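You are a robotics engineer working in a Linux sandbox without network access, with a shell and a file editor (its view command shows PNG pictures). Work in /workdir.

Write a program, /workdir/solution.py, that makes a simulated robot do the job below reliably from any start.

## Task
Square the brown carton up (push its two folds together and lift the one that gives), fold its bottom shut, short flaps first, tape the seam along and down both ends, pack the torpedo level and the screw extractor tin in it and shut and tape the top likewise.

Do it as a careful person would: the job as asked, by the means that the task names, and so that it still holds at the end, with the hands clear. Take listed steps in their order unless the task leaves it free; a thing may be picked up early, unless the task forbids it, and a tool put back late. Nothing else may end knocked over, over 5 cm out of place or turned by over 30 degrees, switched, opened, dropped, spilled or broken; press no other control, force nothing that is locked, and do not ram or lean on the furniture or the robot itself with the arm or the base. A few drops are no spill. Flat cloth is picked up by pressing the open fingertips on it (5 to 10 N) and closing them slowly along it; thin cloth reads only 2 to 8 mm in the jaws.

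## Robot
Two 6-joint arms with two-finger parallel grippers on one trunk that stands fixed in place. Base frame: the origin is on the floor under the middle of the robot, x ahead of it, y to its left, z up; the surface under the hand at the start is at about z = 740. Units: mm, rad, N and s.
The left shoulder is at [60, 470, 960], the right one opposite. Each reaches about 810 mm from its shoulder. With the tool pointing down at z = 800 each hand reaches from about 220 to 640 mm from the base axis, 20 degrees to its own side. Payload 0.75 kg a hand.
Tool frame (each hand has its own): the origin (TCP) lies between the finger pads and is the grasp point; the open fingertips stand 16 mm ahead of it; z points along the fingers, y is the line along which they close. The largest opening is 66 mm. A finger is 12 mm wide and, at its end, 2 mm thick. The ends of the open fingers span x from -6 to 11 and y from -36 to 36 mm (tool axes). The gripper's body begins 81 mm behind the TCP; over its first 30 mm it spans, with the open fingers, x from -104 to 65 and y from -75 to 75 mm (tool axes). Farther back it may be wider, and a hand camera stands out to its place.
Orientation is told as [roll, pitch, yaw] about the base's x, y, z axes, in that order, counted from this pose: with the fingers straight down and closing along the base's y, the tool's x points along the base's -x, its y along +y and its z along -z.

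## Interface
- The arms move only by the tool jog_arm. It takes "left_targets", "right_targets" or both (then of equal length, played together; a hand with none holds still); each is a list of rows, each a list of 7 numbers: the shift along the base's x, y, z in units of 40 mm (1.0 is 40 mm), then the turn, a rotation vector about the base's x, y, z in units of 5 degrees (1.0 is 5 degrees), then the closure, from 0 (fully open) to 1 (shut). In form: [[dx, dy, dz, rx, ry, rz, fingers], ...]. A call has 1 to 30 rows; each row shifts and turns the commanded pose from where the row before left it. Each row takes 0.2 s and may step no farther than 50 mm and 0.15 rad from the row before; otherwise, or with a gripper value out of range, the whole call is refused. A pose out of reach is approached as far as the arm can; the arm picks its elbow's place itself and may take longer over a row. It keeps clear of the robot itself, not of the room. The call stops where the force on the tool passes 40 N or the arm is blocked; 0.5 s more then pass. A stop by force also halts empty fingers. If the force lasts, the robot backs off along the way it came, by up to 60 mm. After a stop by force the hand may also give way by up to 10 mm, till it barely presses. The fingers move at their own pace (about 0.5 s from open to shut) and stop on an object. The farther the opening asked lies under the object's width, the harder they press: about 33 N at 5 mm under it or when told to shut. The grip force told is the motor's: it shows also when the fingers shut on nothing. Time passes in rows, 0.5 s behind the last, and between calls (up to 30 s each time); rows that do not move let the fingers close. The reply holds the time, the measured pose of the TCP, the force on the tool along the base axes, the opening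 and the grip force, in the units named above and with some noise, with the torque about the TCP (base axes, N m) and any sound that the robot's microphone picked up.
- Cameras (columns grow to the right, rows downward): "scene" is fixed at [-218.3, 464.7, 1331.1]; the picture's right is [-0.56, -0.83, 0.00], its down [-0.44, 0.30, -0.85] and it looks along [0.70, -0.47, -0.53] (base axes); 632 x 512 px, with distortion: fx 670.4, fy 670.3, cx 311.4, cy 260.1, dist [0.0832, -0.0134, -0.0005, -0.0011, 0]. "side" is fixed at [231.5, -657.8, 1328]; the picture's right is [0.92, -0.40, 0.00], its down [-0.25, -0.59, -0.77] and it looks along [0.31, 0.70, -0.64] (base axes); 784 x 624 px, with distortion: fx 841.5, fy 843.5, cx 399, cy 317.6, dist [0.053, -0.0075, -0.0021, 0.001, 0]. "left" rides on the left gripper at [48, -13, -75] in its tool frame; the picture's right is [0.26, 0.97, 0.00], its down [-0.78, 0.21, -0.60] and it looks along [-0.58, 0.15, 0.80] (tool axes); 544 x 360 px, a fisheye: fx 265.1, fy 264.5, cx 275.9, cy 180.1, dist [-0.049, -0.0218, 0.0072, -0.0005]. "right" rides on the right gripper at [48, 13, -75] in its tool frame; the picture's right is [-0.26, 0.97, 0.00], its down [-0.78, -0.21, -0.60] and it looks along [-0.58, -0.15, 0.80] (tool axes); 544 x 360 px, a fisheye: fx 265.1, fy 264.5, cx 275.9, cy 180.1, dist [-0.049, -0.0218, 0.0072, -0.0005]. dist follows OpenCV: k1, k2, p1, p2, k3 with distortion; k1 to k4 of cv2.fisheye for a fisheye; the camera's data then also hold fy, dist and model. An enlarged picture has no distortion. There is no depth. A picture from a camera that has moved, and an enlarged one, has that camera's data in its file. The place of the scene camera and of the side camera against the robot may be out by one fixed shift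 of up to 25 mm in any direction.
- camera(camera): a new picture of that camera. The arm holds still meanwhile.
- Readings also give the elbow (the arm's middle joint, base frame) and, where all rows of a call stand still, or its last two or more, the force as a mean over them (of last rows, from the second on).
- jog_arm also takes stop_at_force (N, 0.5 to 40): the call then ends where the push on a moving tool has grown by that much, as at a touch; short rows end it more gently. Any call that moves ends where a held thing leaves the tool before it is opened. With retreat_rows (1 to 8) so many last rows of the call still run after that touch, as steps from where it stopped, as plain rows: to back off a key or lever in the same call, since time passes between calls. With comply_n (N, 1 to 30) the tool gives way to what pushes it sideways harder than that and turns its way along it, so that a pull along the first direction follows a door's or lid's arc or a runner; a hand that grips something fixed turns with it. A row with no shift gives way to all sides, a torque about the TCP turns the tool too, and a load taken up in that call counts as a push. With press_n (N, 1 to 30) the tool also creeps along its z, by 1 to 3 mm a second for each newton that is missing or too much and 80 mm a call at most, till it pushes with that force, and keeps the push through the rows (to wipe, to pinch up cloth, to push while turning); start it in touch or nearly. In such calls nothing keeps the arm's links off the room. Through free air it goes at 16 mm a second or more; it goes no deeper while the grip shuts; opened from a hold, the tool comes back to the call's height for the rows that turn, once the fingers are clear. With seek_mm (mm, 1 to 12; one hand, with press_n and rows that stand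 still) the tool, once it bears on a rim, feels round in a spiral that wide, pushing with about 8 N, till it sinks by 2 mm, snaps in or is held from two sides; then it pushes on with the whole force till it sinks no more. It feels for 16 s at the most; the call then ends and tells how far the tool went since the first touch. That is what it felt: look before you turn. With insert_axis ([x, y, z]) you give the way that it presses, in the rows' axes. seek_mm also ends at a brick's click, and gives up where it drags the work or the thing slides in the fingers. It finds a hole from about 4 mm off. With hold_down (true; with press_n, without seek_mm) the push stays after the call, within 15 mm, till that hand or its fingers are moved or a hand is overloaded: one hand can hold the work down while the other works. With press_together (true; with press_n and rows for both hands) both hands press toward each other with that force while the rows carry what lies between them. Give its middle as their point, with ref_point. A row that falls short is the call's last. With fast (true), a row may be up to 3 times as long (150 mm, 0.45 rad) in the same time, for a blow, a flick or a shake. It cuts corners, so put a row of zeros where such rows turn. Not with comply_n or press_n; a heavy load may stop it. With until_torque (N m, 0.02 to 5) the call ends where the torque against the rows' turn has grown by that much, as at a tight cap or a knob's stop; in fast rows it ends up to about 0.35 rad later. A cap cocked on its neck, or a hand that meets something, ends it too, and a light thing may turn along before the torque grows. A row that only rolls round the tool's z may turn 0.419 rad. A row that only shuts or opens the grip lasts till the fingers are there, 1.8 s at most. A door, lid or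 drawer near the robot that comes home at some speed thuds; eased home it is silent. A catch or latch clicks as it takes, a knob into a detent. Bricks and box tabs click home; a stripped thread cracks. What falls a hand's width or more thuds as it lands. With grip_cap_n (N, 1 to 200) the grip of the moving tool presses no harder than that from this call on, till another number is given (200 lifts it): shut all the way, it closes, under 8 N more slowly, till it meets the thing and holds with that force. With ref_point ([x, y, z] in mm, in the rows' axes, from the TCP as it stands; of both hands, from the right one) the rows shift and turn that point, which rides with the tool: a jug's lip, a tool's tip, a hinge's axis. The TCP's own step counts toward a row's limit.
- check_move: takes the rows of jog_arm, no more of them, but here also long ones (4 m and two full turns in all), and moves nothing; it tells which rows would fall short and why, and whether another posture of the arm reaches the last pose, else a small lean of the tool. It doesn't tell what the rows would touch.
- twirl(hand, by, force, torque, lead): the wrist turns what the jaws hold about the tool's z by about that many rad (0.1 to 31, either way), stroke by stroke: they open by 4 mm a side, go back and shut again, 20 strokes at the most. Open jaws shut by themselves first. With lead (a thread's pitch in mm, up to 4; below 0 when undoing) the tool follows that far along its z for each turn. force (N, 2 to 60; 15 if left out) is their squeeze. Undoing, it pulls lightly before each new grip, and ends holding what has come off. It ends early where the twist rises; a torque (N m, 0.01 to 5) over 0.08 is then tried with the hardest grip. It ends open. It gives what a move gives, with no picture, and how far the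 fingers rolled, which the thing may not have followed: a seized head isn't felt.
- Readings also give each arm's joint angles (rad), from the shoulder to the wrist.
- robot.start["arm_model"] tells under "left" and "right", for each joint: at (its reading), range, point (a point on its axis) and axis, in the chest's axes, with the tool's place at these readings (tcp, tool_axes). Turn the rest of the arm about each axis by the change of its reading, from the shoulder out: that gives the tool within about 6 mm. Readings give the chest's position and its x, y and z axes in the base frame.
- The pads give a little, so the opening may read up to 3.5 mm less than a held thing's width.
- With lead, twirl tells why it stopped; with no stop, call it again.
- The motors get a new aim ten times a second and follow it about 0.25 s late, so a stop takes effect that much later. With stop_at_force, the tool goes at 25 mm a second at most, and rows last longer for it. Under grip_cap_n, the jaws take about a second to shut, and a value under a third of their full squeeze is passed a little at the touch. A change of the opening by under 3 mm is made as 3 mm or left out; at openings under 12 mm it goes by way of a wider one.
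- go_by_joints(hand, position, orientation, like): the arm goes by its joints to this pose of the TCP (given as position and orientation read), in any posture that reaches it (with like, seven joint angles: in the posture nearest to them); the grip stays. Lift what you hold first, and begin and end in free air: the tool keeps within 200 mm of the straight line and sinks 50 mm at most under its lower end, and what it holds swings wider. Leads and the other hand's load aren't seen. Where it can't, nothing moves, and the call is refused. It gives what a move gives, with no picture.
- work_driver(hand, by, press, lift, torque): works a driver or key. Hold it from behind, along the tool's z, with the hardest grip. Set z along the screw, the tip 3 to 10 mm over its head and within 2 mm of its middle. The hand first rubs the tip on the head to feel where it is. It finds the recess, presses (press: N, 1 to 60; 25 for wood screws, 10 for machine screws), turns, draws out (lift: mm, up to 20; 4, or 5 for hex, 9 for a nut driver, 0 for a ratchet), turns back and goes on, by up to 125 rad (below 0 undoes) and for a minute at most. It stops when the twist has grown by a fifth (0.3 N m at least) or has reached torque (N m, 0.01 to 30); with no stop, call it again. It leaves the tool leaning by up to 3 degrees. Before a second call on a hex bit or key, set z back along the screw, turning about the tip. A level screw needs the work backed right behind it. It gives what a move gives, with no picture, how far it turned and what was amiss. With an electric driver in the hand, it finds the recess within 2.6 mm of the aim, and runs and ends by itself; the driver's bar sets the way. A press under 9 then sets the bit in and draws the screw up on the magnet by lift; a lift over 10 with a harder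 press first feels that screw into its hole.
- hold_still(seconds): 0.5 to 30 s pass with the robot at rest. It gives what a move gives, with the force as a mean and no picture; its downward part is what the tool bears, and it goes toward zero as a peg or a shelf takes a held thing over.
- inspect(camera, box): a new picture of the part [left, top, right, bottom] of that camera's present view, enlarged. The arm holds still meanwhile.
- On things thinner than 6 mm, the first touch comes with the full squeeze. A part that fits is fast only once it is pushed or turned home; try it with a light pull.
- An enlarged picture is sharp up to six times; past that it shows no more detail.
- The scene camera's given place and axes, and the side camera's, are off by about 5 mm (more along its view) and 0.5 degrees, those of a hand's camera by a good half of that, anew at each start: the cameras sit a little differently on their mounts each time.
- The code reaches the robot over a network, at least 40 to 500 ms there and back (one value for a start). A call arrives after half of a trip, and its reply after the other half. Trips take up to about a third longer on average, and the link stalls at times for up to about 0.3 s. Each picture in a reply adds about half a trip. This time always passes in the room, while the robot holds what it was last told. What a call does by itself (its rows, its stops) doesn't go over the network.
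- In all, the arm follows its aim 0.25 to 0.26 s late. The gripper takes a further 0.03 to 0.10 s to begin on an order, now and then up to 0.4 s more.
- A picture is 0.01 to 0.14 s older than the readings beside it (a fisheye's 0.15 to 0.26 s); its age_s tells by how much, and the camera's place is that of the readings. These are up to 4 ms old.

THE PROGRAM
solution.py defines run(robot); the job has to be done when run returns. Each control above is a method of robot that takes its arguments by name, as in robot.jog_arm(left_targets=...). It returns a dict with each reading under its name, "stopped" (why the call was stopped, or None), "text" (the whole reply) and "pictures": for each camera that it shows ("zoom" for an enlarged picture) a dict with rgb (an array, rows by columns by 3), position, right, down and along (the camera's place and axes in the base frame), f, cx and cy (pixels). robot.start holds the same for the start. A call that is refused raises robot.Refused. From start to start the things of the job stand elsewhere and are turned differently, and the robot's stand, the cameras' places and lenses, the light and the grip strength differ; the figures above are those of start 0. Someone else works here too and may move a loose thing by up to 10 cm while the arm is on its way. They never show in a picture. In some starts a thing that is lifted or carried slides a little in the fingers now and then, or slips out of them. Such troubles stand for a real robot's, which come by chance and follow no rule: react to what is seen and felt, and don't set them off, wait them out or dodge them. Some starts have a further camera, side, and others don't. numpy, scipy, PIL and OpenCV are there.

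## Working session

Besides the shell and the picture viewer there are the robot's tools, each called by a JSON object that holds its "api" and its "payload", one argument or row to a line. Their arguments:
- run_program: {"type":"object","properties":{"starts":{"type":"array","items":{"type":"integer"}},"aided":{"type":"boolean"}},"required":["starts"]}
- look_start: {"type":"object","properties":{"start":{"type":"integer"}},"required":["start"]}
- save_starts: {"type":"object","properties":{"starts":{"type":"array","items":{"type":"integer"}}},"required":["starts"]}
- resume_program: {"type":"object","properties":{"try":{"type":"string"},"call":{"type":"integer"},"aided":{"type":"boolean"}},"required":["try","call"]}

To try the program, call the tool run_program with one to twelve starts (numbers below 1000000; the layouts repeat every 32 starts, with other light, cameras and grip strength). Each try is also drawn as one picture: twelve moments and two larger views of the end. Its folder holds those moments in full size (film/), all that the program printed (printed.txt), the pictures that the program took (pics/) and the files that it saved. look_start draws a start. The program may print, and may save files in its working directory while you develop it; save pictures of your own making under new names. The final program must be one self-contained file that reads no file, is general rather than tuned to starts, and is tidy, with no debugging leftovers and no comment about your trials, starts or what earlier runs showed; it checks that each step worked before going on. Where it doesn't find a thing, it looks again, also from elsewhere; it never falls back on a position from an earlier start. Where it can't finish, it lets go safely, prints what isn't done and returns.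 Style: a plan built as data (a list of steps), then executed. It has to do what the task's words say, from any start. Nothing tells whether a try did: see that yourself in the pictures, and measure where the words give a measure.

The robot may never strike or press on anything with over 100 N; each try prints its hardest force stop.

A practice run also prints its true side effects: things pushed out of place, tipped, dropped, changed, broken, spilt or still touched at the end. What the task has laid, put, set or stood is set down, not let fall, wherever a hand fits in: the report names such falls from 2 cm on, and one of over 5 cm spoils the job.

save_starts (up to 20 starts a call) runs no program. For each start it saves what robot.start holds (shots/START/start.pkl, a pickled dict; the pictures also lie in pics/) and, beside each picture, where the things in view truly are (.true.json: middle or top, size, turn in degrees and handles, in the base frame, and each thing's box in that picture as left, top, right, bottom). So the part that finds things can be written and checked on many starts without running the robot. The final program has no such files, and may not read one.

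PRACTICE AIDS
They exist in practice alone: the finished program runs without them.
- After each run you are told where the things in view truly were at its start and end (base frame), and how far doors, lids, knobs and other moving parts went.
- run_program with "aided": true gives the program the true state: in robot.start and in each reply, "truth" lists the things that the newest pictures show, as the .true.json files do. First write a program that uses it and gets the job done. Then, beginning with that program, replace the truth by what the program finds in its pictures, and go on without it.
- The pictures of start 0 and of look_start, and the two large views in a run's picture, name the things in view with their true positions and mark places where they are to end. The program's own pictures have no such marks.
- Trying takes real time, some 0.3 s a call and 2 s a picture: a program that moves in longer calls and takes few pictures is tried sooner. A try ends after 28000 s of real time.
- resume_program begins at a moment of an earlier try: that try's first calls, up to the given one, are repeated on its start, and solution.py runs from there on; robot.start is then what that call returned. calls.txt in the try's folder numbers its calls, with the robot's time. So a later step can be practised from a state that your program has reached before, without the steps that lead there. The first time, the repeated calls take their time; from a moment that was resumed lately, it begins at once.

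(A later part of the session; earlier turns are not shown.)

```bash
cd /workdir && cat src/c_things.py
```

```text
# ---------------------------------------------------------------- the scene

# x, y, z, dip, slew and roll of the poses from which the hands look at the table
LOOKOUTS = {
    "left": [(360, 90, 940, 60, 30, -50), (420, 130, 910, 100, 0, -90), (470, 330, 920, 40, 20, -90),
             (340, 40, 1000, 50, -40, -20), (440, 10, 980, 20, 0, 50), (350, 240, 940, 20, -20, 60), (420, 260, 1000, 90, 0, 0)],
    "right": [(360, -170, 980, 80, 20, -30), (420, -150, 910, 40, 0, -50), (400, -270, 900, 100, -40, 80),
              (320, -250, 920, 50, -10, 60), (360, -440, 980, 20, 20, -60), (360, -450, 970, 30, -20, -90), (460, -520, 980, 90, 0, 0)],
}
SEARCH_PLACES = {"left": [(380, 330), (380, 170), (300, 90), (440, 420), (300, 460)],
                 "right": [(340, -540), (360, -400), (420, -640), (300, -660), (330, -300)]}
OVERVIEW = {hand: at(380, SIDE[hand] * 240 - 40, 1070) @ rx(-40 * SIDE[hand]) @ DOWN for hand in HANDS}  # of the carton
Load = namedtuple("Load", "thing taken_at")


def close_to(pose, other, shift, angle):
    return norm(place(pose) - place(other)) < shift and abs(wrap(heading(pose) - heading(other), 180)) < angle


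class Job(Arms):
    """The arms, with what is known of the carton and of the loose things."""

    def __init__(self, robot):
        super().__init__(robot)
        self.carton, self.height, self.skew, self.flaps = None, LYING, FLAT, UP
        self.things = {}  # the last sighting of each
        self.load = {hand: None for hand in HANDS}
        self.gun_place = None  # where the tape gun lay at first
        self.clamping = 0.0  # the force with which the hands squeeze the carton
        self.tapings = Counter()  # by the carton's height

    def rim(self):
        return self.carton @ at(z=self.height)

    def holds(self, hand):
        return self.load[hand] is not None and self.width(hand) > 12

    def see_carton(self, views):
        """Bring what is known of the carton up to date. Tells whether the views show it."""
        def shape(values):
            return placed_carton(self.height, *values)

        def fitted(guess):
            return fit(views, shape, guess, [20, 20, 6, 8 if self.height == LYING else 3, 10, 10, 10, 10], BROWN, inner=0.3)

        here = [*place(self.carton)[:2], heading(self.carton)]
        found = fitted([*here, self.skew, *self.flaps])
        if found.share < 0.6:
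            if self.height == LYING:
                forms = [(skew, *UP) for skew in (FLAT, 60, 30, 0)]
            else:
                forms = [(0, *flaps) for flaps in (UP, SHORT_DOWN, (50, 90, 0, 74), (50, 90, 50, 74), SHUT)]
            found = max([found] + [fitted(rummage(views, shape, [*here, *form])) for form in forms], key=merit)
        if found.share < 0.45:
            return False
        self.carton, self.skew, self.flaps = at(*found.values[:2], TABLE) @ rz(found.values[2]), found.values[3], found.values[4:]
        return True

    def look(self, targets):
        """Find the carton from the poses that targets() gives for its place, and again if it stood elsewhere."""
        for _ in range(3):
            before = self.carton
            self.swing(targets(), grip={hand: 0 for hand in HANDS})
            if not self.see_carton(self.views()):
                self.swing(OVERVIEW)
                require(self.see_carton(self.views()), "the carton is not to be seen")
            elif close_to(self.carton, before, 35, 15):
                return
        self.swing(targets())

    def spot(self, thing):
        """Look for a thing from where its hand is, then from elsewhere. Tells whether it lies where it was thought to."""
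        hand, before = thing.hand, self.things.get(thing.name)
        seen, elsewhere = find([self.view(hand)], thing), list(SEARCH_PLACES[hand])
        while seen is None and elsewhere:
            self.rise(hand, 1040)
            self.travel(hand, at(*elsewhere.pop(0), 1040) @ ry(20) @ DOWN, grip={hand: 0})
            seen = find([self.view(hand)], thing)
        require(seen is not None, f"the {thing.name} is nowhere to be seen")
        self.things[thing.name] = seen
        return before is not None and close_to(seen.pose, before.pose, 15, 12)

    def rise(self, hand, height):
        if self.aim[hand][2, 3] < height - 5:
            self.move({hand: at(z=height - self.aim[hand][2, 3]) @ self.aim[hand]})


def lookout(hand, x, y, z, dip, slew, roll):
    return at(x, y, z) @ rz(SIDE[hand] * slew) @ rx(SIDE[hand] * (dip - 90)) @ rz(roll) @ DOWN


def survey(job):
    """Find the flat carton and, with it as a target, the errors of both arms; then find the loose things."""
    views = []
    for i in range(len(LOOKOUTS["left"])):
        job.swing({hand: lookout(hand, *LOOKOUTS[hand][i]) for hand in HANDS})
        views += job.views()
    x, y, yaw, _ = search(views, BROWN, (274, 410), 10, range(-48, 49, 3))
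    guess = [*carry(at(x, y) @ rz(yaw), [0, WIDTH / 2, 0])[:2], yaw]
    for hand in HANDS:
        guess += [*np.zeros(6), *mount_error([view for view in views if view.hand == hand]), 0, 0, 0]

    def cameras(values):
        return [view.corrected(values[3:].reshape(2, 12)[HANDS.index(view.hand)]) for view in views]

    found = fit(views, lambda values: placed_carton(LYING, *values[:3], FLAT), guess,
                [40, 40, 10] + 2 * [1, 1, 1, 2.5, 2.5, 2.5, 0.7, 0.7, 0.7, 0.3, 0.3, 0.3], BROWN, cameras,
                loose=[0.7] * 3 + [0.15] * 3, reaches=(40, 28, 18, 12, 8, 5, 3, 3))
    require(found.share > 0.7, "the pictures of the flat carton don't agree")
    job.errors = dict(zip(HANDS, found.values[3:].reshape(2, 12)))
    job.aim = {hand: job.pose(hand) for hand in HANDS}
    job.carton = at(*found.values[:2], TABLE) @ rz(found.values[2])
    for view in views:
        view.pose = view.corrected(job.errors[view.hand])
    job.things = {thing.name: find(views, thing) for thing in (LEVEL, TIN, GUN)}


def all_found(job):
    for thing in (LEVEL, TIN, GUN):
        if job.things[thing.name] is None:
            job.spot(thing)
    return all(job.things.values())


# ---------------------------------------------------------------- loose things

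# Poses of the hand in a thing's frame: to look from, to pause at, to grip at, and as it is once the fingers have shut.
Grasp = namedtuple("Grasp", "look pause grip held")
HAND_CORNERS = np.array([[-104, 0, -81], [65, 0, -81], [0, 75, -81], [0, -75, -81]])
HANDLE = at(-186, 32, -1)  # where the tape gun is gripped, in its frame
BUTT = 69.0  # from there to where it is gripped to let it hang
GUN_STAND = at(470, -595, TABLE) @ rz(12) @ at(186, -32)  # where the right arm can take the gun as taping needs it
WITHIN_REACH = {"left": np.array([520, 260]), "right": np.array([510, -550])}
CLEAR_Y = 290.0  # the carton and the hands need the table up to here
PARKING = [at(x, y, TABLE) for y in (335, 405) for x in range(540, 339, -20)]


def first_grasp(thing, pose, options, turns=None, middle=at(z=24)):
    """The first grasp that the thing's hand reaches, or None; options are (tilt along it, cant across it, shift)."""
    turns = turns or sorted((0, 180), key=lambda angle: abs(wrap(heading(pose) + angle + 25 * SIDE[thing.hand])))
    for (tilt, cant, shift), half_turn in product(options, turns):
        point = middle @ at(shift, 0, abs(cant) / 3) @ rz(half_turn)
        grip = point @ rx(cant) @ ry(tilt) @ DOWN
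        if carry(grip, HAND_CORNERS)[:, 2].min() > 15 and comfortable(thing.hand, pose @ grip):
            return Grasp(at(z=40) @ grip @ at(z=-90), at(z=20) @ grip @ at(z=-30), grip, point @ ry(tilt) @ DOWN)
    return None


def slants(shifts):
    return sorted(product(range(-45, 46, 5), range(-28, 29, 7), shifts), key=lambda option: np.abs(option) @ [1, 4, 0.7])


def from_above(thing, seen):
    return first_grasp(thing, seen.pose, [(0, 0, 0)])


def leaning(thing, seen):
    return first_grasp(thing, seen.pose, slants(np.linspace(-1, 1, 5) * (thing.length / 2 - 28)))


def by_handle(thing, seen):
    """An upturned gun is taken by its butt, so that it hangs when it is lifted."""
    shifts = [-BUTT] if seen.form.roll == 180 else np.linspace(0, -BUTT, 4)
    grasp = first_grasp(thing, seen.pose, slants(shifts), (0, 180), HANDLE @ at(z=28))
    return grasp and grasp._replace(look=at(*place(HANDLE) - place(grasp.grip) + [0, 0, 180]) @ grasp.grip)


def take(job, thing, way):
    """Grip a thing. Returns the grasp that way(thing, sighting) gives, or None if it gives none for where the thing lies."""
    hand, in_sight = thing.hand, False
    for _ in range(8):
        (pose, form), grasp = job.things[thing.name], way(thing, job.things[thing.name])
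        if grasp is None:
            return None
        if not in_sight or job.aim[hand][2, 3] > 1000:
            job.travel(hand, pose @ grasp.look, grip={hand: 0})
        if not in_sight:
            in_sight = job.spot(thing)
            if not in_sight:
                job.rise(hand, 900)
            continue
        job.swing({hand: pose @ grasp.pause})
        job.settle({hand: pose @ grasp.pause})
        seen, found = refine([job.view(hand)], thing, job.things[thing.name])
        in_sight = found.share > 0.35 and close_to(seen.pose @ grasp.grip, pose @ grasp.grip, 14, 6)
        if not in_sight:
            continue
        job.move({hand: pose @ grasp.grip}, step=10, grip={hand: closure(form.width + 30)})
        require(norm(place(job.pose(hand)) - place(pose @ grasp.grip)) < 10, f"the fingers did not get round the {thing.name}")
        job.settle({hand: pose @ grasp.grip}, within=4)
        job.fingers(hand, 0)
        require(abs(job.width(hand) - form.width) < 7, f"the fingers missed the {thing.name}")
        job.load[hand] = Load(thing, job.pose(hand))
        return grasp
    raise Trouble(f"the {thing.name} is not found twice in one place")


def drag(job, thing):
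    """Draw a thing that can't be gripped where it lies nearer, under the shut fingertips."""
    def summit():
        pose, form = job.things[thing.name]
        corners = carry(pose, form.shape).reshape(-1, 3)
        return corners[corners[:, 2] > corners[:, 2].max() - 1].mean(axis=0)

    def tips(point):
        away = np.degrees(np.arctan2(*(point - shoulder(hand))[1::-1]))
        poses = [at(*point) @ rz(away) @ ry(-tilt) @ DOWN @ TIPS for tilt in range(0, 51, 2)]
        return next((pose for pose in poses if stretch(hand, pose) < REACH - 50), poses[-1])

    hand = thing.hand
    job.travel(hand, at(z=90) @ tips(summit()) @ at(z=-70), grip={hand: 0})
    if not job.spot(thing):
        return
    start, shift = summit(), np.append(WITHIN_REACH[hand] - summit()[:2], 0)
    require(stretch(hand, tips(start)) < REACH, f"the {thing.name} lies out of reach")
    job.swing({hand: at(z=70) @ tips(start)}, grip={hand: 1})
    job.move({hand: tips(start)}, step=8, touch=True)
    force = downward(12 * job.press({hand: downward(12)}))
    job.move({hand: [tips(start + part * shift) for part in np.linspace(0.1, 1, 10)]}, step=8, push={hand: force})
    job.things[thing.name] = Sighting(at(*shift) @ job.things[thing.name].pose, job.things[thing.name].form)
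    job.move({hand: at(z=110) @ job.aim[hand]}, step=15)


def release(job, hand, room=20):
    thing = job.load[hand].thing
    require(job.holds(hand), f"the {thing.name} slipped out of the fingers")
    job.load[hand] = None
    job.fingers(hand, job.width(hand) + room)


def bring(job, thing, grasp, goal, lift):
    """Carry the gripped thing low over the table and set it down at the goal."""
    job.move({thing.hand: [at(z=lift) @ job.things[thing.name].pose @ grasp.grip, at(z=lift) @ goal @ grasp.held]}, step=20)
    set_down(job, thing, grasp, goal)


def set_down(job, thing, grasp, goal):
    """Set the gripped thing down at the goal and go up to look at it."""
    hand, form = thing.hand, job.things[thing.name].form
    job.move({hand: at(z=-3) @ goal @ grasp.held}, step=10)
    if job.reply[hand + "_force"][2] < 8:  # the table does not bear it yet
        job.settle({hand: at(z=-3) @ goal @ grasp.held}, within=8)
    release(job, hand, room=26)
    job.things[thing.name] = Sighting(goal, form)
    job.move({hand: [job.aim[hand] @ at(z=-40), at(z=90) @ job.aim[hand] @ at(z=-40)]})
    job.swing({hand: goal @ grasp.look}, grip={hand: 0})


def put_back(job, hand):
    """Set what the hand holds down where it was taken."""
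    thing, taken_at = job.load[hand] or (None, None)
    if thing is not None:
        job.travel(hand, at(-40, 0, 220) @ taken_at, high=thing is GUN)
        job.move({hand: at(z=25) @ taken_at}, step=15)
        job.move({hand: at(z=-3) @ taken_at}, step=8, touch=True)
        release(job, hand, room=40)
        job.move({hand: at(z=75) @ taken_at}, step=15, grip={hand: 0}, rest=1)


def spine(thing, pose):
    return carry(pose, np.linspace([-thing.length / 2, 0, 0], [thing.length / 2, 0, 0], 9))


def gap(job, thing, pose):
    """The room between a thing at this pose and the other one that goes into the carton."""
    other = TIN if thing.name == LEVEL.name else LEVEL
    width, beside = job.things[thing.name].form.width, job.things[other.name]
    return np.linalg.norm(spine(thing, pose)[:, None] - spine(other, beside.pose), axis=2).min() - (width + beside.form.width) / 2


def out_of_the_way(job, thing):
    pose, form = job.things[thing.name]
    return spine(thing, pose)[:, 1].min() - form.width / 2 > CLEAR_Y and gap(job, thing, pose) > 15 and from_above(thing, job.things[thing.name]) is not None


def first_goal(job, thing, grasp, goals):
    """The first goal with room for the gripped thing to which the hand can carry it."""
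    start = job.things[thing.name].pose @ grasp.grip
    for goal in goals:
        if gap(job, thing, goal) > 30 and all(comfortable(thing.hand, blend(start, goal @ grasp.held, part)) for part in np.linspace(0.3, 1, 8)):
            return goal
    raise Trouble(f"there is no room for the {thing.name}")


def take_from_above(job, thing):
    """Grip a thing with the left hand upright; a far one is first drawn near by whichever hand gets at it."""
    for _ in range(5):
        grasp = take(job, thing, from_above)
        if grasp is not None:
            return grasp
        far = next((far for far in (thing, thing._replace(hand="right")) if leaning(far, job.things[thing.name])), thing)
        grasp, pose = take(job, far, leaning), job.things[thing.name].pose
        if grasp is None:
            job.swing({"right": HOME["right"]})
            drag(job, thing)
            continue
        shifts = sorted(product(range(-210, 1, 15), range(0, 211, 15)),
                        key=lambda shift: norm(shift) + 4 * max(0, stretch("left", at(*shift, 24) @ pose @ DOWN) - 555))
        bring(job, far, grasp, first_goal(job, far, grasp, [at(*shift) @ pose for shift in shifts]), lift=40)
        job.spot(far)
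        if far.hand == "right":
            job.swing({"right": HOME["right"]})
    raise Trouble(f"the {thing.name} can't be gripped")


def park(job, thing):
    """Put a thing that goes into the carton out of the carton's way."""
    if out_of_the_way(job, thing):
        job.travel("left", at(z=154) @ job.things[thing.name].pose @ DOWN, grip={"left": 0})
        return
    grasp = take_from_above(job, thing)
    turns = sorted((0, 180), key=lambda angle: abs(wrap(angle - heading(job.things[thing.name].pose))))
    bring(job, thing, grasp, first_goal(job, thing, grasp, [spot @ rz(angle) for spot in PARKING for angle in turns]), lift=45)


def parked(job, thing):
    job.spot(thing)
    return out_of_the_way(job, thing)


def tip_gun_over(job, grasp):
    """Lean the gripped gun, which stands on its edge, over till it settles on its side plate."""
    axis = at(*place(grasp.held))
    bring(job, GUN, grasp._replace(held=at(z=16) @ axis @ rx(-48) @ inv(axis) @ grasp.held), GUN_STAND, lift=10)


def turn_gun_over(job, grasp):
    """Let the upturned gun hang from the fingers, swing its roller out to the other side and lay it down there."""
    def hand(angle, pitch):
        return GUN_STAND @ at(-255 * cosd(angle), 32, 28 + 255 * sind(angle)) @ ry(-pitch) @ rz(180 * (grasp.grip[1, 1] > 0)) @ DOWN

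    job.move({"right": at(z=100) @ job.aim["right"]}, step=15)
    job.move({"right": at(*[450, -550, 1040] - place(job.aim["right"])) @ job.aim["right"]}, step=15)
    job.swing({"right": at(z=70) @ hand(50, 0)})
    job.move({"right": [at(z=30) @ hand(65, 35), *(hand(angle, 35) for angle in range(60, 0, -10))]}, step=12)
    set_down(job, GUN, Grasp(HANDLE @ at(z=180) @ DOWN, None, None, at(z=8) @ inv(GUN_STAND) @ hand(0, 30)), GUN_STAND)


def shift_gun(job, goal):
    """Slide the tape gun to the goal, or to where it lay at first; one that has fallen over is first set right."""
    for _ in range(6):
        grasp = take(job, GUN, by_handle)
        pose, form = job.things[GUN.name]
        job.gun_place = pose if job.gun_place is None else job.gun_place
        if grasp is None:
            drag(job, GUN)
        elif form.roll:
            (tip_gun_over if form.roll == 90 else turn_gun_over)(job, grasp)
            job.spot(GUN)
        else:
            return bring(job, GUN, grasp, job.gun_place if goal is None else goal, lift=12)
    raise Trouble("the tape gun can't be set right")


def gun_lies(job, goal):
    job.spot(GUN)
    pose, form = job.things[GUN.name]
    return form.roll == 0 and close_to(pose, job.gun_place if goal is None else goal, 25, 7)
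```

```bash
cd /workdir && cat src/d_carton.py
```

```text
# ---------------------------------------------------------------- squaring

SQUARING = at(400, -85, TABLE)
STANDING = at(400, -20, TABLE)
PACKING = at(385, -5, TABLE)
TAPING = {ON_FLAPS: at(385, -115, TABLE) @ rz(60), ON_BOTTOM: at(402, -115, TABLE) @ rz(60)}
PATCH = at(0, -95, 14) @ DOWN @ TIPS  # the right hand's fingertips on the flat carton


def look_from_above(job):
    job.look(lambda: {"right": at(-20, 0, 200 + WIDTH * cosd(job.skew) / 2) @ job.carton @ PATCH, "left": HOME["left"]})


def lies_ready(job):
    look_from_above(job)
    return close_to(job.carton, SQUARING, 20, 9) or job.skew < 75


def slide_flat(job):
    """Slide the flat carton, under the fingertips, to where both hands reach its folds."""
    hand, down = "right", {"right": downward(7)}
    if lies_ready(job):
        return
    job.move({hand: at(z=25) @ job.carton @ PATCH})
    job.move({hand: [job.carton @ PATCH] * 3}, step=10, push=down)
    job.move({hand: [blend(job.carton, SQUARING, part) @ PATCH for part in (0.25, 0.5, 0.75, 1)]}, step=10, push=down)
    job.carton = SQUARING
    job.move({hand: at(z=40) @ job.aim[hand]}, step=15)


def square(job):
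    """Push the two folds together, lift the one that gives, and bend the walls past square so that they stay."""
    opened = 0 if job.skew > 80 else 90 - job.skew

    def stop(y, z):
        """The left hand's shut fingers at the left fold."""
        return job.carton @ at(0, y, z) @ rx(-45) @ DOWN @ TIPS

    def fold(angle):
        return job.carton @ at(-22, -110 - WIDTH * cosd(angle) - CARD * sind(angle) ** 2, CARD + WIDTH * sind(angle))

    def behind(angle, press, lean=0, tilt=25):
        """One finger of the right hand stands behind the right fold, the other hovers over the carton."""
        return (fold(angle) @ at(0, press * cosd(angle), -1 - 7 * min(1, angle / 30) - press * sind(angle) / 2)
                @ rx(lean * max(0, 1 - angle / 50)) @ ry(-tilt) @ rz(-45) @ DOWN @ at(-9.7, 33) @ TIPS)

    def on_top(angle):
        return fold(angle) @ at(46, 47, CARD) @ ry(3) @ rz(-45) @ DOWN @ at(-9.7, -33) @ TIPS

    def apart():
        return norm(carry(job.pose("left"), [0, 0, 16]) - carry(job.pose("right"), [9.7, -33, 16]))

    def gives(lean, press):
        """Whether the folds come nearer as the right one is lifted; if not, the carton only tilts and is laid down again."""
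        above = {"left": stop(145, 50), "right": at(z=50) @ behind(opened, -30, lean)}
        job.swing(above, grip={"left": 1, "right": 0})
        job.settle(above)
        job.move({"left": stop(145, -2), "right": behind(opened, -30, lean)}, step=12, touch=True)
        floor = carry(inv(job.carton) @ job.pose("left"), [0, 0, 16])[2] - 4
        job.move({"left": [stop(130, floor)] * 2, "right": [behind(opened, depth, lean) for depth in (-15, press - 3)]}, step=6, touch=True)
        before, lifts = apart(), [(opened + 1, press), (opened + 5, press), (opened + 10, press), (opened + 20, 16), (opened + 30, 15)]
        if opened < 30:
            job.move({"right": [behind(angle, depth, lean) for angle, depth in lifts]}, step=10, touch=True)
            print("  APART %.1f %.1f" % (before, apart() - before))
            if apart() > before - 7:
                job.move({"right": [behind(angle, 8, lean) for angle, _ in lifts[::-1]] + [behind(opened, -30, lean)]}, step=10)
                job.move({hand: at(z=80) @ job.aim[hand] for hand in HANDS})
                look_from_above(job)
                return False
        job.move({"right": [behind(angle, 12, lean) for angle in np.linspace(opened + 30 * (opened < 30), 95, 14)[1:]]}, step=10, touch=True)
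        return True

    require(gives(-2, 21) or gives(0, 24) or gives(-5, 24), "the right fold does not give")
    job.skew = 0
    job.move({"right": [behind(96, 0, tilt=13)]}, step=6, push={"right": downward(11)})
    job.move({"right": on_top(98)}, step=6, push={"right": downward(11)})
    job.move({"left": [stop(150, 20), stop(230, 130), stop(280, 230)]}, step=15)
    job.move({"right": [on_top(angle) for angle in range(100, 136, 5)]}, step=10, push={"right": downward(6)})
    job.move({"right": [on_top(angle) for angle in range(130, 89, -5)] + [at(z=40) @ on_top(90)]}, step=12)


# ---------------------------------------------------------------- turning and short flaps


def fork(hand, frame, x, z, dip, depth, roll=0, width=66):
    """A hand at its end of the carton: the lower fingertip lies at x and z on the end wall, `depth` inside it.

    At the turned carton the wrist slews back toward the shoulder as far as the arm's reach needs it."""
    side = SIDE[hand]
    for slew in range(0, 81, 4):
        pose = frame @ at(x, side * (123.5 - depth), z) @ rz(-slew) @ ry(roll) @ rx(side * (dip - 90)) @ DOWN @ at(y=-side * width / 2) @ TIPS
        if stretch(hand, pose) < REACH - 18:
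            break
    return pose


def forks(*stop):
    return {hand: fork(hand, *stop) for hand in HANDS}


def pads(frame, dip, depth):
    """Both fingertips of each hand side by side on its end wall."""
    return {hand: frame @ at(0, SIDE[hand] * (123.5 - depth)) @ rx(SIDE[hand] * (dip - 90)) @ rz(90 * SIDE[hand]) @ DOWN @ at(-2) @ TIPS
            for hand in HANDS}


def through(*pairs):
    """The two hands' paths through these pairs of poses."""
    return {hand: [pair[hand] for pair in pairs] for hand in HANDS}


def squeeze(job, frame):
    return {hand: -SIDE[hand] * job.clamping * frame[:3, 1] for hand in HANDS}


def clamped(job):
    """Whether the hands squeeze and the carton holds them apart."""
    aimed, apart = (norm(place(poses("left")) - place(poses("right"))) for poses in (job.aim.get, job.pose))
    return job.push["left"].any() and -6 < apart - aimed < 18


def clamp(job, frame, targets, force=14):
    job.move(targets, step=8, touch=True)
    job.clamping = force
    job.clamping *= job.press(squeeze(job, frame))
    require(clamped(job), "the carton is not between the hands")


def look_from_sides(job):
    job.look(lambda: forks(job.carton, 0, 215, 35, -90))


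def look_from_ends(job):
    job.look(lambda: forks(job.rim(), 0, 80, 66, -25))


def is_square(job):
    look_from_sides(job)
    return abs(job.skew) < 20


def stand(job):
    """Clamp the lying carton by its end walls and stand it up, with its bottom flaps on top."""
    if job.height != LYING:
        return
    require(is_square(job), "the carton is not square")
    lying, upright = job.carton @ at(0, -WIDTH / 2 * sind(job.skew), 88), STANDING @ at(z=136) @ ry(90)
    high = [at(z=925 - frame[2, 3]) @ frame for frame in (lying, upright)]
    job.move(forks(lying, -30, 0, 0, -25))
    job.settle(forks(lying, -30, 0, 0, -25))
    clamp(job, lying, forks(lying, -30, 0, 0, 2))
    job.move(forks(high[0], -30, 0, 0, 2), step=15, push=squeeze(job, lying))
    job.move(through(*[forks(blend(*high, part), -30, 0, 0, 2) for part in np.linspace(0, 1, 16)[1:]]), push=squeeze(job, STANDING))
    require(clamped(job), "the carton slipped from between the hands")
    job.carton, job.height, job.skew, job.flaps = STANDING, ON_FLAPS, 0, UP
    job.move(forks(upright, -30, 0, 0, 2), step=10, push=squeeze(job, STANDING))
    job.move(through(*[forks(job.rim(), 0, -17, -10, 2, roll) for roll in range(90, -1, -15)]), push=squeeze(job, STANDING))


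def stands(job):
    if not clamped(job):
        look_from_sides(job)
    return job.height == ON_FLAPS


def short_flaps(job):
    """Lever both short flaps in with the upper fingers and crease them, the right one most, so that they stay down."""
    if not clamped(job):
        look_from_sides(job)
        job.move(through(forks(job.rim(), 0, 20, 15, -50), forks(job.rim(), 0, -17, 0, -25)))
        job.settle(forks(job.rim(), 0, -17, 0, -25))
        clamp(job, job.carton, forks(job.rim(), 0, -17, 0, 2))
    rim = job.rim()

    def deep(depth):
        return {"left": fork("left", rim, 0, -55, 68, depth) @ rz(-20), "right": fork("right", rim, 0, -48, 78, depth, width=25) @ rz(20)}

    job.move(through(*[forks(rim, 0, -17, dip, 2) for dip in range(0, 67, 11)]), push=squeeze(job, rim))
    job.flaps = SHORT_DOWN
    job.move(through(*[forks(rim, 0, -17, 66, -10)] * 3), step=8)
    job.move(deep(-7), step=8, touch=True)
    job.move(deep(3), step=5, touch=True)
    with suppress(Trouble):  # the robot ends this call when the creased flap slips out of the pinch
        job.fingers("right", 25, touch=True)
    job.fingers("right", 66, touch=True)
    job.move(deep(-7), step=5, touch=True)
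    job.move(through(forks(rim, 0, -14, 66, -8), forks(rim, 0, 30, 66, -14)), step=10)


def short_flaps_down(job):
    look_from_ends(job)
    return min(job.flaps[1], job.flaps[3]) > 40


def swivel(job, goal):
    """Clamp the end walls and slide the carton to the goal."""
    if stands_at(job, goal):
        return
    start, end = job.rim(), goal @ at(z=job.height)
    job.move(through(forks(start, 0, 30, 66, -14), forks(start, 0, -14, 66, -12)), step=12)
    clamp(job, start, forks(start, 0, -14, 66, 2), 12)
    for parts in np.linspace(0, 1, 13)[1:].reshape(3, 4):
        frames = [blend(start, end, part) for part in parts]
        job.move(through(*[forks(frame, 0, -11, 66, 2) for frame in frames]), step=15, push=squeeze(job, frames[-1]))
        job.carton = frames[-1] @ at(z=-job.height)
    job.move(forks(end, 0, -14, 66, -10), step=6)
    job.move(forks(end, 0, 56, 75, -20), step=12)


def stands_at(job, goal):
    look_from_ends(job)
    return close_to(job.carton, goal, 22, 8)


def turn_over(job):
    """Lift the carton by its end walls and set it down on its taped bottom."""
    if job.height == ON_BOTTOM:
        return
    job.move(forks(job.rim(), 0, 40, 66, -80))
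    job.move(pads(job.carton @ at(z=170), 15, -70), rest=1)
    require(job.see_carton(job.views()), "the carton is not to be seen")
    start, end = job.carton @ at(z=120), PACKING @ at(z=69) @ ry(-180)
    job.move(pads(start, 8, -20), step=15)
    job.settle(pads(start, 8, -20))
    clamp(job, start, pads(start, 8, 0))
    job.move(pads(at(z=52) @ start, 3, 0), step=12, push=squeeze(job, start))
    frames = [blend(job.carton, PACKING, part) @ at(z=172 - 45 * max(0, 2 * part - 1) ** 2) @ ry(-180 * part) for part in np.linspace(0, 1, 31)]
    job.move(through(*[pads(frame, 0, 0) for frame in frames[1:]]), push=squeeze(job, PACKING))
    require(clamped(job), "the carton slipped from between the hands")
    job.carton, job.height, job.flaps = PACKING, ON_BOTTOM, UP
    job.move(through(pads(at(z=25) @ end, -8, 0), pads(at(z=-3) @ end, -12, 0)), step=8, push=squeeze(job, PACKING))
    job.move(through(pads(end, -12, -10), pads(end, -12, -15)), step=6)
    job.move(through(pads(at(z=30) @ end, -25, -40), pads(at(z=145) @ end, -35, -80)))


def stands_open(job):
    look_from_sides(job)
    return job.height == ON_BOTTOM and np.abs(job.flaps).max() < 20


# ---------------------------------------------------------------- packing


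def over_floor(job, side, y, z, cant=0, tilt=0):
    """The left hand in or over the carton: its body only just fits between the long flaps, so the fingers cant aside."""
    return job.carton @ at(0, y, z + 96) @ ry(-side * cant) @ at(z=-96) @ rx(-tilt) @ rz(-90) @ DOWN


def pack(job, thing, side):
    """Set a thing on the carton's floor, along the near (-1) or the far (1) wall."""
    hand = "left"
    if packed(job, thing, side):
        return
    job.move({hand: over_floor(job, side, 200, 240, 0, 6)})
    take_from_above(job, thing)
    width = job.width(hand)
    job.move({hand: at(z=210) @ job.aim[hand]}, step=20)
    job.swing({hand: over_floor(job, side, 12, 238, 0, 6)})
    job.move({hand: over_floor(job, side, 12, 140, 8, 3)}, step=15)
    job.settle({hand: over_floor(job, side, 12, 140, 8, 3)})
    job.move({hand: [over_floor(job, side, 16, z, cant) for z, cant in ((80, 12), (50, 16), (27 + width / 7, 16))]}, step=10)
    release(job, hand, room=10)
    job.move({hand: [over_floor(job, side, 16, 80, 12), over_floor(job, side, 16, 140, 8, 3), over_floor(job, side, 16, 225, 0, 6)]}, step=15)


def packed(job, thing, side):
    job.look(lambda: {"left": over_floor(job, side, 60, 240, 0, 6), "right": fork("right", job.carton, 0, 215, 35, -90)})
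    view = job.view("left")
    floor = np.array(list(product(np.arange(-80, 81, CELL), np.arange(-116, 117, CELL), [20])))
    area = (view.sample(view.mask(thing.colour), view.pixels(carry(job.carton, floor)), 0.0) > 0).sum() * CELL ** 2
    return area > 0.25 * thing.mark[0] * thing.mark[1]
```

```bash
cd /workdir && cat src/e_tape.py src/f_plan.py
```

```text
# ---------------------------------------------------------------- long flaps


def reach_in(job, hand, x, y, z, dip=50, slew=0):
    """A hand that points in from its end of the carton, its fingers closing across the seam."""
    side = SIDE[hand]
    return job.rim() @ at(x, y, z) @ rz(slew) @ rx(side * (dip - 90)) @ rz(-90 * side) @ DOWN @ TIPS


def long_flaps(job):
    """The left hand holds its short flap down and backs the carton while the right one folds the near flap;
    then it folds the far flap and stays on both, a fingertip on each side of the seam."""
    def left(x, y, z, dip=50):
        return reach_in(job, "left", x, y, z, dip)

    def near(angle, radius=62, y=45):
        x, z = -85 + radius * sind(angle) - 5 * cosd(angle), 4 + radius * cosd(angle) + 9 * sind(angle) ** 4
        return reach_in(job, "right", x, y, z + 4 * sind(angle) * cosd(angle), slew=-15)

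    def far(angle, radius=58):
        return left(52 - radius * sind(angle) + 3 * cosd(angle), 62, 4 + radius * cosd(angle) + 4 * sind(angle))

    job.look(lambda: {"left": left(40, 190, 110), "right": at(z=70) @ near(-25, 62, -150)})
    if job.flaps[2] > 30:
        job.move({"left": left(0, 70, 100)})
        job.move({"left": left(0, 62, 13)}, step=8, touch=True)
        job.press({"left": downward(17)})
        job.flaps = SHUT
        return
    ready = {"left": left(72, 170, 80, 35), "right": at(z=70) @ near(-25)}
    job.move(ready, grip={"left": 0, "right": 1})
    job.settle(ready)
    job.move({"left": [left(72, 125, 45, 35), left(72, 92, 12, 35), left(58, 88, -6, 35)]}, step=10, touch=True)
    job.move({"right": [near(-25), near(0), near(15), near(30), near(45), near(60, 60, 32), near(75, 55, 18), near(90, 45, 5)]}, step=10, touch=True)
    job.press({"right": downward(11)})
    job.flaps = (50, 90, 0, 74)
    job.move({"left": [left(66, 75, 15, 40), *(far(angle) for angle in (-12, 0, 15, 30, 45, 60)), far(75, 55), left(0, 62, 13)]}, step=10, touch=True)
    job.press({"left": downward(17)})
    job.flaps = SHUT
    job.move({"right": [at(z=40) @ near(90, 45, 5), at(z=100) @ near(90, 45, -140)]}, step=15, grip={"right": 0}, rest=1)


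def long_flaps_down(job):
    return job.see_carton(job.views()) and min(job.flaps) > 70 and carry(job.pose("left"), [0, 0, 16])[2] < job.rim()[2, 3] + 25


# ---------------------------------------------------------------- tape

UPRIGHT = np.array([[0, 0, -1, 0], [0, -1, 0, 0], [-1, 0, 0, 0], [0, 0, 0, 1.0]])  # the gun on the seam, in the carton's axes


def on_handle(tilt):
    """The right hand in the gun's frame, reaching along the handle toward the roller."""
    return HANDLE @ ry(-tilt) @ rz(180) @ DOWN


def for_taping(thing, seen):
    grip = at(z=29) @ on_handle(36)
    ready = seen.form.roll == 0 and close_to(seen.pose, GUN_STAND, 35, 10)
    return Grasp(at(z=75) @ grip, at(z=30) @ grip, grip, grip) if ready else None


def fetch_gun(job):
    grasp = take(job, GUN, for_taping)
    if grasp is None:
        shift_gun(job, GUN_STAND)
        grasp = take(job, GUN, for_taping)
    require(grasp is not None, "the tape gun does not lie at its stand")
    job.load["right"] = Load(GUN, GUN_STAND @ grasp.grip)
    job.move({"right": at(z=75) @ job.aim["right"]}, step=12)


def holds_gun(job):
    return job.holds("right")


def gun_in_hand(job):
    """The right hand's pose in the gun's frame, as the left camera sees it: the gun sags and slides in the fingers."""
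    view, hand = job.view("left"), job.pose("right")

    def held(values):
        return at(*values[:3]) @ on_handle(values[3])

    fits = [fit([view], lambda values: carry(hand @ inv(held(values)), TAPE_SHAPE), [0, 0, 0, tilt], [5, 2, 6, 6], ORANGE) for tilt in (50, 43, 36)]
    fits = [found for found in fits if found.share > 0.5 and abs(found.values[0]) < 12]
    return held(max(fits, key=merit).values) if fits else on_handle(46)


def tape(job):
    """Stick the tape's end on the right end wall, roll it up, along the seam and down the left end wall, and cut it."""
    hand, top, held = "right", job.rim() @ at(z=6), on_handle(50)
    track = (2, 10, -6)[job.tapings[job.height] % 3]  # a further strip runs a little to one side
    job.tapings[job.height] += 1

    def gun(y, z, lean, x=0):
        """The hand's pose for a place of the roller; the farther over the gun leans, the more it sags off the seam."""
        return top @ at(track + max(0, lean) / 4 + x, y, z) @ rx(-lean) @ UPRIGHT @ held

    def roll(stops, along=0, up=0, step=8):
        job.move({hand: [gun(*stop) for stop in stops]}, step=step, touch=True, push={hand: top[:3, :3] @ [0, along, up]})

    def aside(x, y, z):
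        return top @ at(x, y, z) @ ry(50) @ rz(180) @ DOWN @ TIPS

    job.travel(hand, gun(-165, 45, 5), high=True)
    require(job.holds(hand), "the tape gun slipped out of the fingers")
    held = gun_in_hand(job)
    job.point[hand] = place(inv(held))
    job.move({hand: [gun(-165, 10, 0), gun(-160, -52, -5)]}, step=15)
    job.move({hand: gun(-150, -52, -5)}, step=6)
    job.heard.clear()
    roll([(-135, -52, -5)] * 3, 16, step=5)
    roll([(-135, -10, -5)], 16, 3, step=5)
    for higher in (3, 15):  # till the top bears the roller
        roll([(-135, 30 + higher, -5)], 13, 3, step=5)
        job.move({hand: gun(-104, 26 + higher, -5)}, step=5)
        roll([(-104, 12, -5)] * 2, 0, -15, step=5)
        if job.pose(hand)[2, 3] > job.aim[hand][2, 3] - 7:
            break
    roll([(-90, 12, -5), (0, 12, -10)], 3, -15)
    job.move({"left": [at(z=30) @ job.aim["left"], at(*top[:3, :3] @ [20, 60, 60]) @ job.aim["left"]]})
    job.swing({"left": aside(90, 50, 50)})
    job.move({"left": [aside(66, 40, 18), aside(62, 40, 6)]}, step=8, touch=True)
    job.press({"left": downward(15)})
    roll([(60, 12, 0), (100, 12, 30), (115, 12, 57), (126, 12, 57)], 3, -15)
    job.move({hand: [gun(134, 14, 57), gun(152, 12, 57)]}, step=5)
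    job.move({hand: gun(150, -4, 58)}, step=6)
    roll([(135, -4, 58, 2)] * 3, -11, step=5)
    roll([(135, -46, 58, 9)], -11, -3, step=5)
    roll([(135, -50, 45, 9), (137, -50, 33, 9)], -7)
    job.move({hand: [gun(165, -50, 35), gun(180, 45, 30), gun(195, 70, 30)]}, step=15)
    job.point[hand] = np.zeros(3)
    job.move({"left": at(z=60) @ job.aim["left"]}, step=15)
    job.swing({"left": HOME["left"]})


def tape_cut(job):
    return job.heard["rip"] > 0 and job.heard["snap"] > 0


def lay_gun_down(job, goal):
    if job.load["right"]:
        put_back(job, "right")
    else:
        shift_gun(job, goal)


def tape_shows(view, rim, strip):
    """For each y and z on the carton's middle line, whether it is richer in colour than the card beside it, or glossy."""
    def colours(xs):
        pixels = view.pixels(carry(rim, [[(x, y, z) for x in xs] for y, z in strip]))
        return np.stack([view.sample(view.rgb[..., k], pixels, 0.0) + 0.01 for k in (0, 2)])

    red, blue = np.median(colours((-10, -5, 5, 10)), axis=2)
    beside = colours((-42, -36, 36, 42))
    card_red, card_blue = beside[:, np.arange(len(strip)), beside[0].argmax(axis=1)]
    return (red > 0.5 * card_red) & ((card_blue / card_red - blue / red > 0.12) | (red + blue > 1.25 * (card_red + card_blue)))


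def over_ends(job):
    return {"left": reach_in(job, "left", 0, 150, 80, 80), "right": reach_in(job, "right", -40, -140, 60, 85)}


def look_down_ends(job):
    for hand, pose in over_ends(job).items():
        job.travel(hand, pose, grip={hand: 0})
    job.move({hand: reach_in(job, hand, 0, SIDE[hand] * 150, 20, 85) for hand in HANDS}, rest=1)


def taped(job):
    """Whether tape shows all along the seam and down both end walls."""
    views = job.views()
    job.move(over_ends(job))
    require(job.see_carton(views), "the carton is not to be seen")
    seam = np.any([tape_shows(view, job.rim(), [(y, 6) for y in range(-110, 111, 20)]) for view in views], axis=0)
    ends = [tape_shows(view, job.rim(), [(SIDE[view.hand] * 123.7, z) for z in (-7, -24, -42)]) for view in views]
    return seam.all() and np.all(ends)


# ---------------------------------------------------------------- the plan


def let_go(job):
    """Set down what the hands hold and bring them clear, whatever stops them on the way."""
    job.point = {hand: np.zeros(3) for hand in HANDS}
    for hand in HANDS:
        if job.load[hand] and not job.holds(hand):
            name = job.load[hand].thing.name
            pose, form = job.things[name]
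            job.things[name] = Sighting(at(*(place(job.pose(hand)) - place(job.load[hand].taken_at))[:2]) @ pose, form)
            job.load[hand] = None
    with suppress(Trouble):
        job.move({hand: at(z=15) @ job.pose(hand) @ at(z=-30) for hand in HANDS}, step=10,
                 grip={hand: 0 for hand in HANDS if not job.load[hand]})
    for hand in HANDS:
        with suppress(Trouble):
            job.rise(hand, max(1020, job.aim[hand][2, 3] + 110 * job.holds(hand)))
    for hand in HANDS:
        with suppress(Trouble):
            put_back(job, hand)
        with suppress(Trouble):
            job.travel(hand, HOME[hand])


def hands_clear(job):
    return not any(job.load.values()) and all(job.pose(hand)[2, 3] > 1000 for hand in HANDS)


# do(job, *arguments) acts and worked(job, *arguments) checks; after a failure the job goes on `back` steps earlier.
Step = namedtuple("Step", "what do worked arguments back", defaults=((), 0))


def shut_and_tape(end, height):
    return [
        Step(f"fold the {end}'s short flaps", short_flaps, short_flaps_down),
        Step(f"turn the carton to tape its {end}", swivel, stands_at, (TAPING[height],)),
        Step(f"fold the {end}'s long flaps", long_flaps, long_flaps_down),
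        Step(f"take the tape gun for the {end}", fetch_gun, holds_gun, back=2),
        Step(f"tape the {end}", tape, tape_cut, back=3),
        Step(f"lay the tape gun down after the {end}", lay_gun_down, gun_lies, (GUN_STAND,)),
        Step(f"look the {end}'s tape over", look_down_ends, taped, back=5),
    ]


PLAN = [
    Step("find the things", survey, all_found),
    Step("slide the tape gun to its stand", shift_gun, gun_lies, (GUN_STAND,)),
    Step("put the tin aside", park, parked, (TIN,)),
    Step("put the level aside", park, parked, (LEVEL,)),
    Step("slide the flat carton into reach", slide_flat, lies_ready),
    Step("square the carton up", square, is_square, back=1),
    Step("stand the carton bottom up", stand, stands),
    *shut_and_tape("bottom", ON_FLAPS),
    Step("turn the carton back", swivel, stands_at, (PACKING,)),
    Step("turn the carton over", turn_over, stands_open),
    Step("pack the tin", pack, packed, (TIN, -1)),
    Step("pack the level", pack, packed, (LEVEL, 1)),
    *shut_and_tape("top", ON_BOTTOM),
    Step("put the tape gun back in its place", shift_gun, gun_lies, (None,)),
    Step("bring the hands clear", let_go, hands_clear),
]
TRIES = 4  # for each step


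def execute(job, index=0):
    failures = Counter()
    while index < len(PLAN):
        step = PLAN[index]
        try:
            step.do(job, *step.arguments)
            require(step.worked(job, *step.arguments), "the check shows that it has not worked")
            index += 1
        except Trouble as trouble:
            print(f"Trouble in the step '{step.what}': {trouble}")
            let_go(job)
            failures[index] += 1
            if failures[index] == TRIES:
                print("Not done:", "; ".join(step.what for step in PLAN[index:]))
                return
            index -= step.back
    print("The carton is packed and taped shut.")


def run(robot):
    execute(Job(robot))
```

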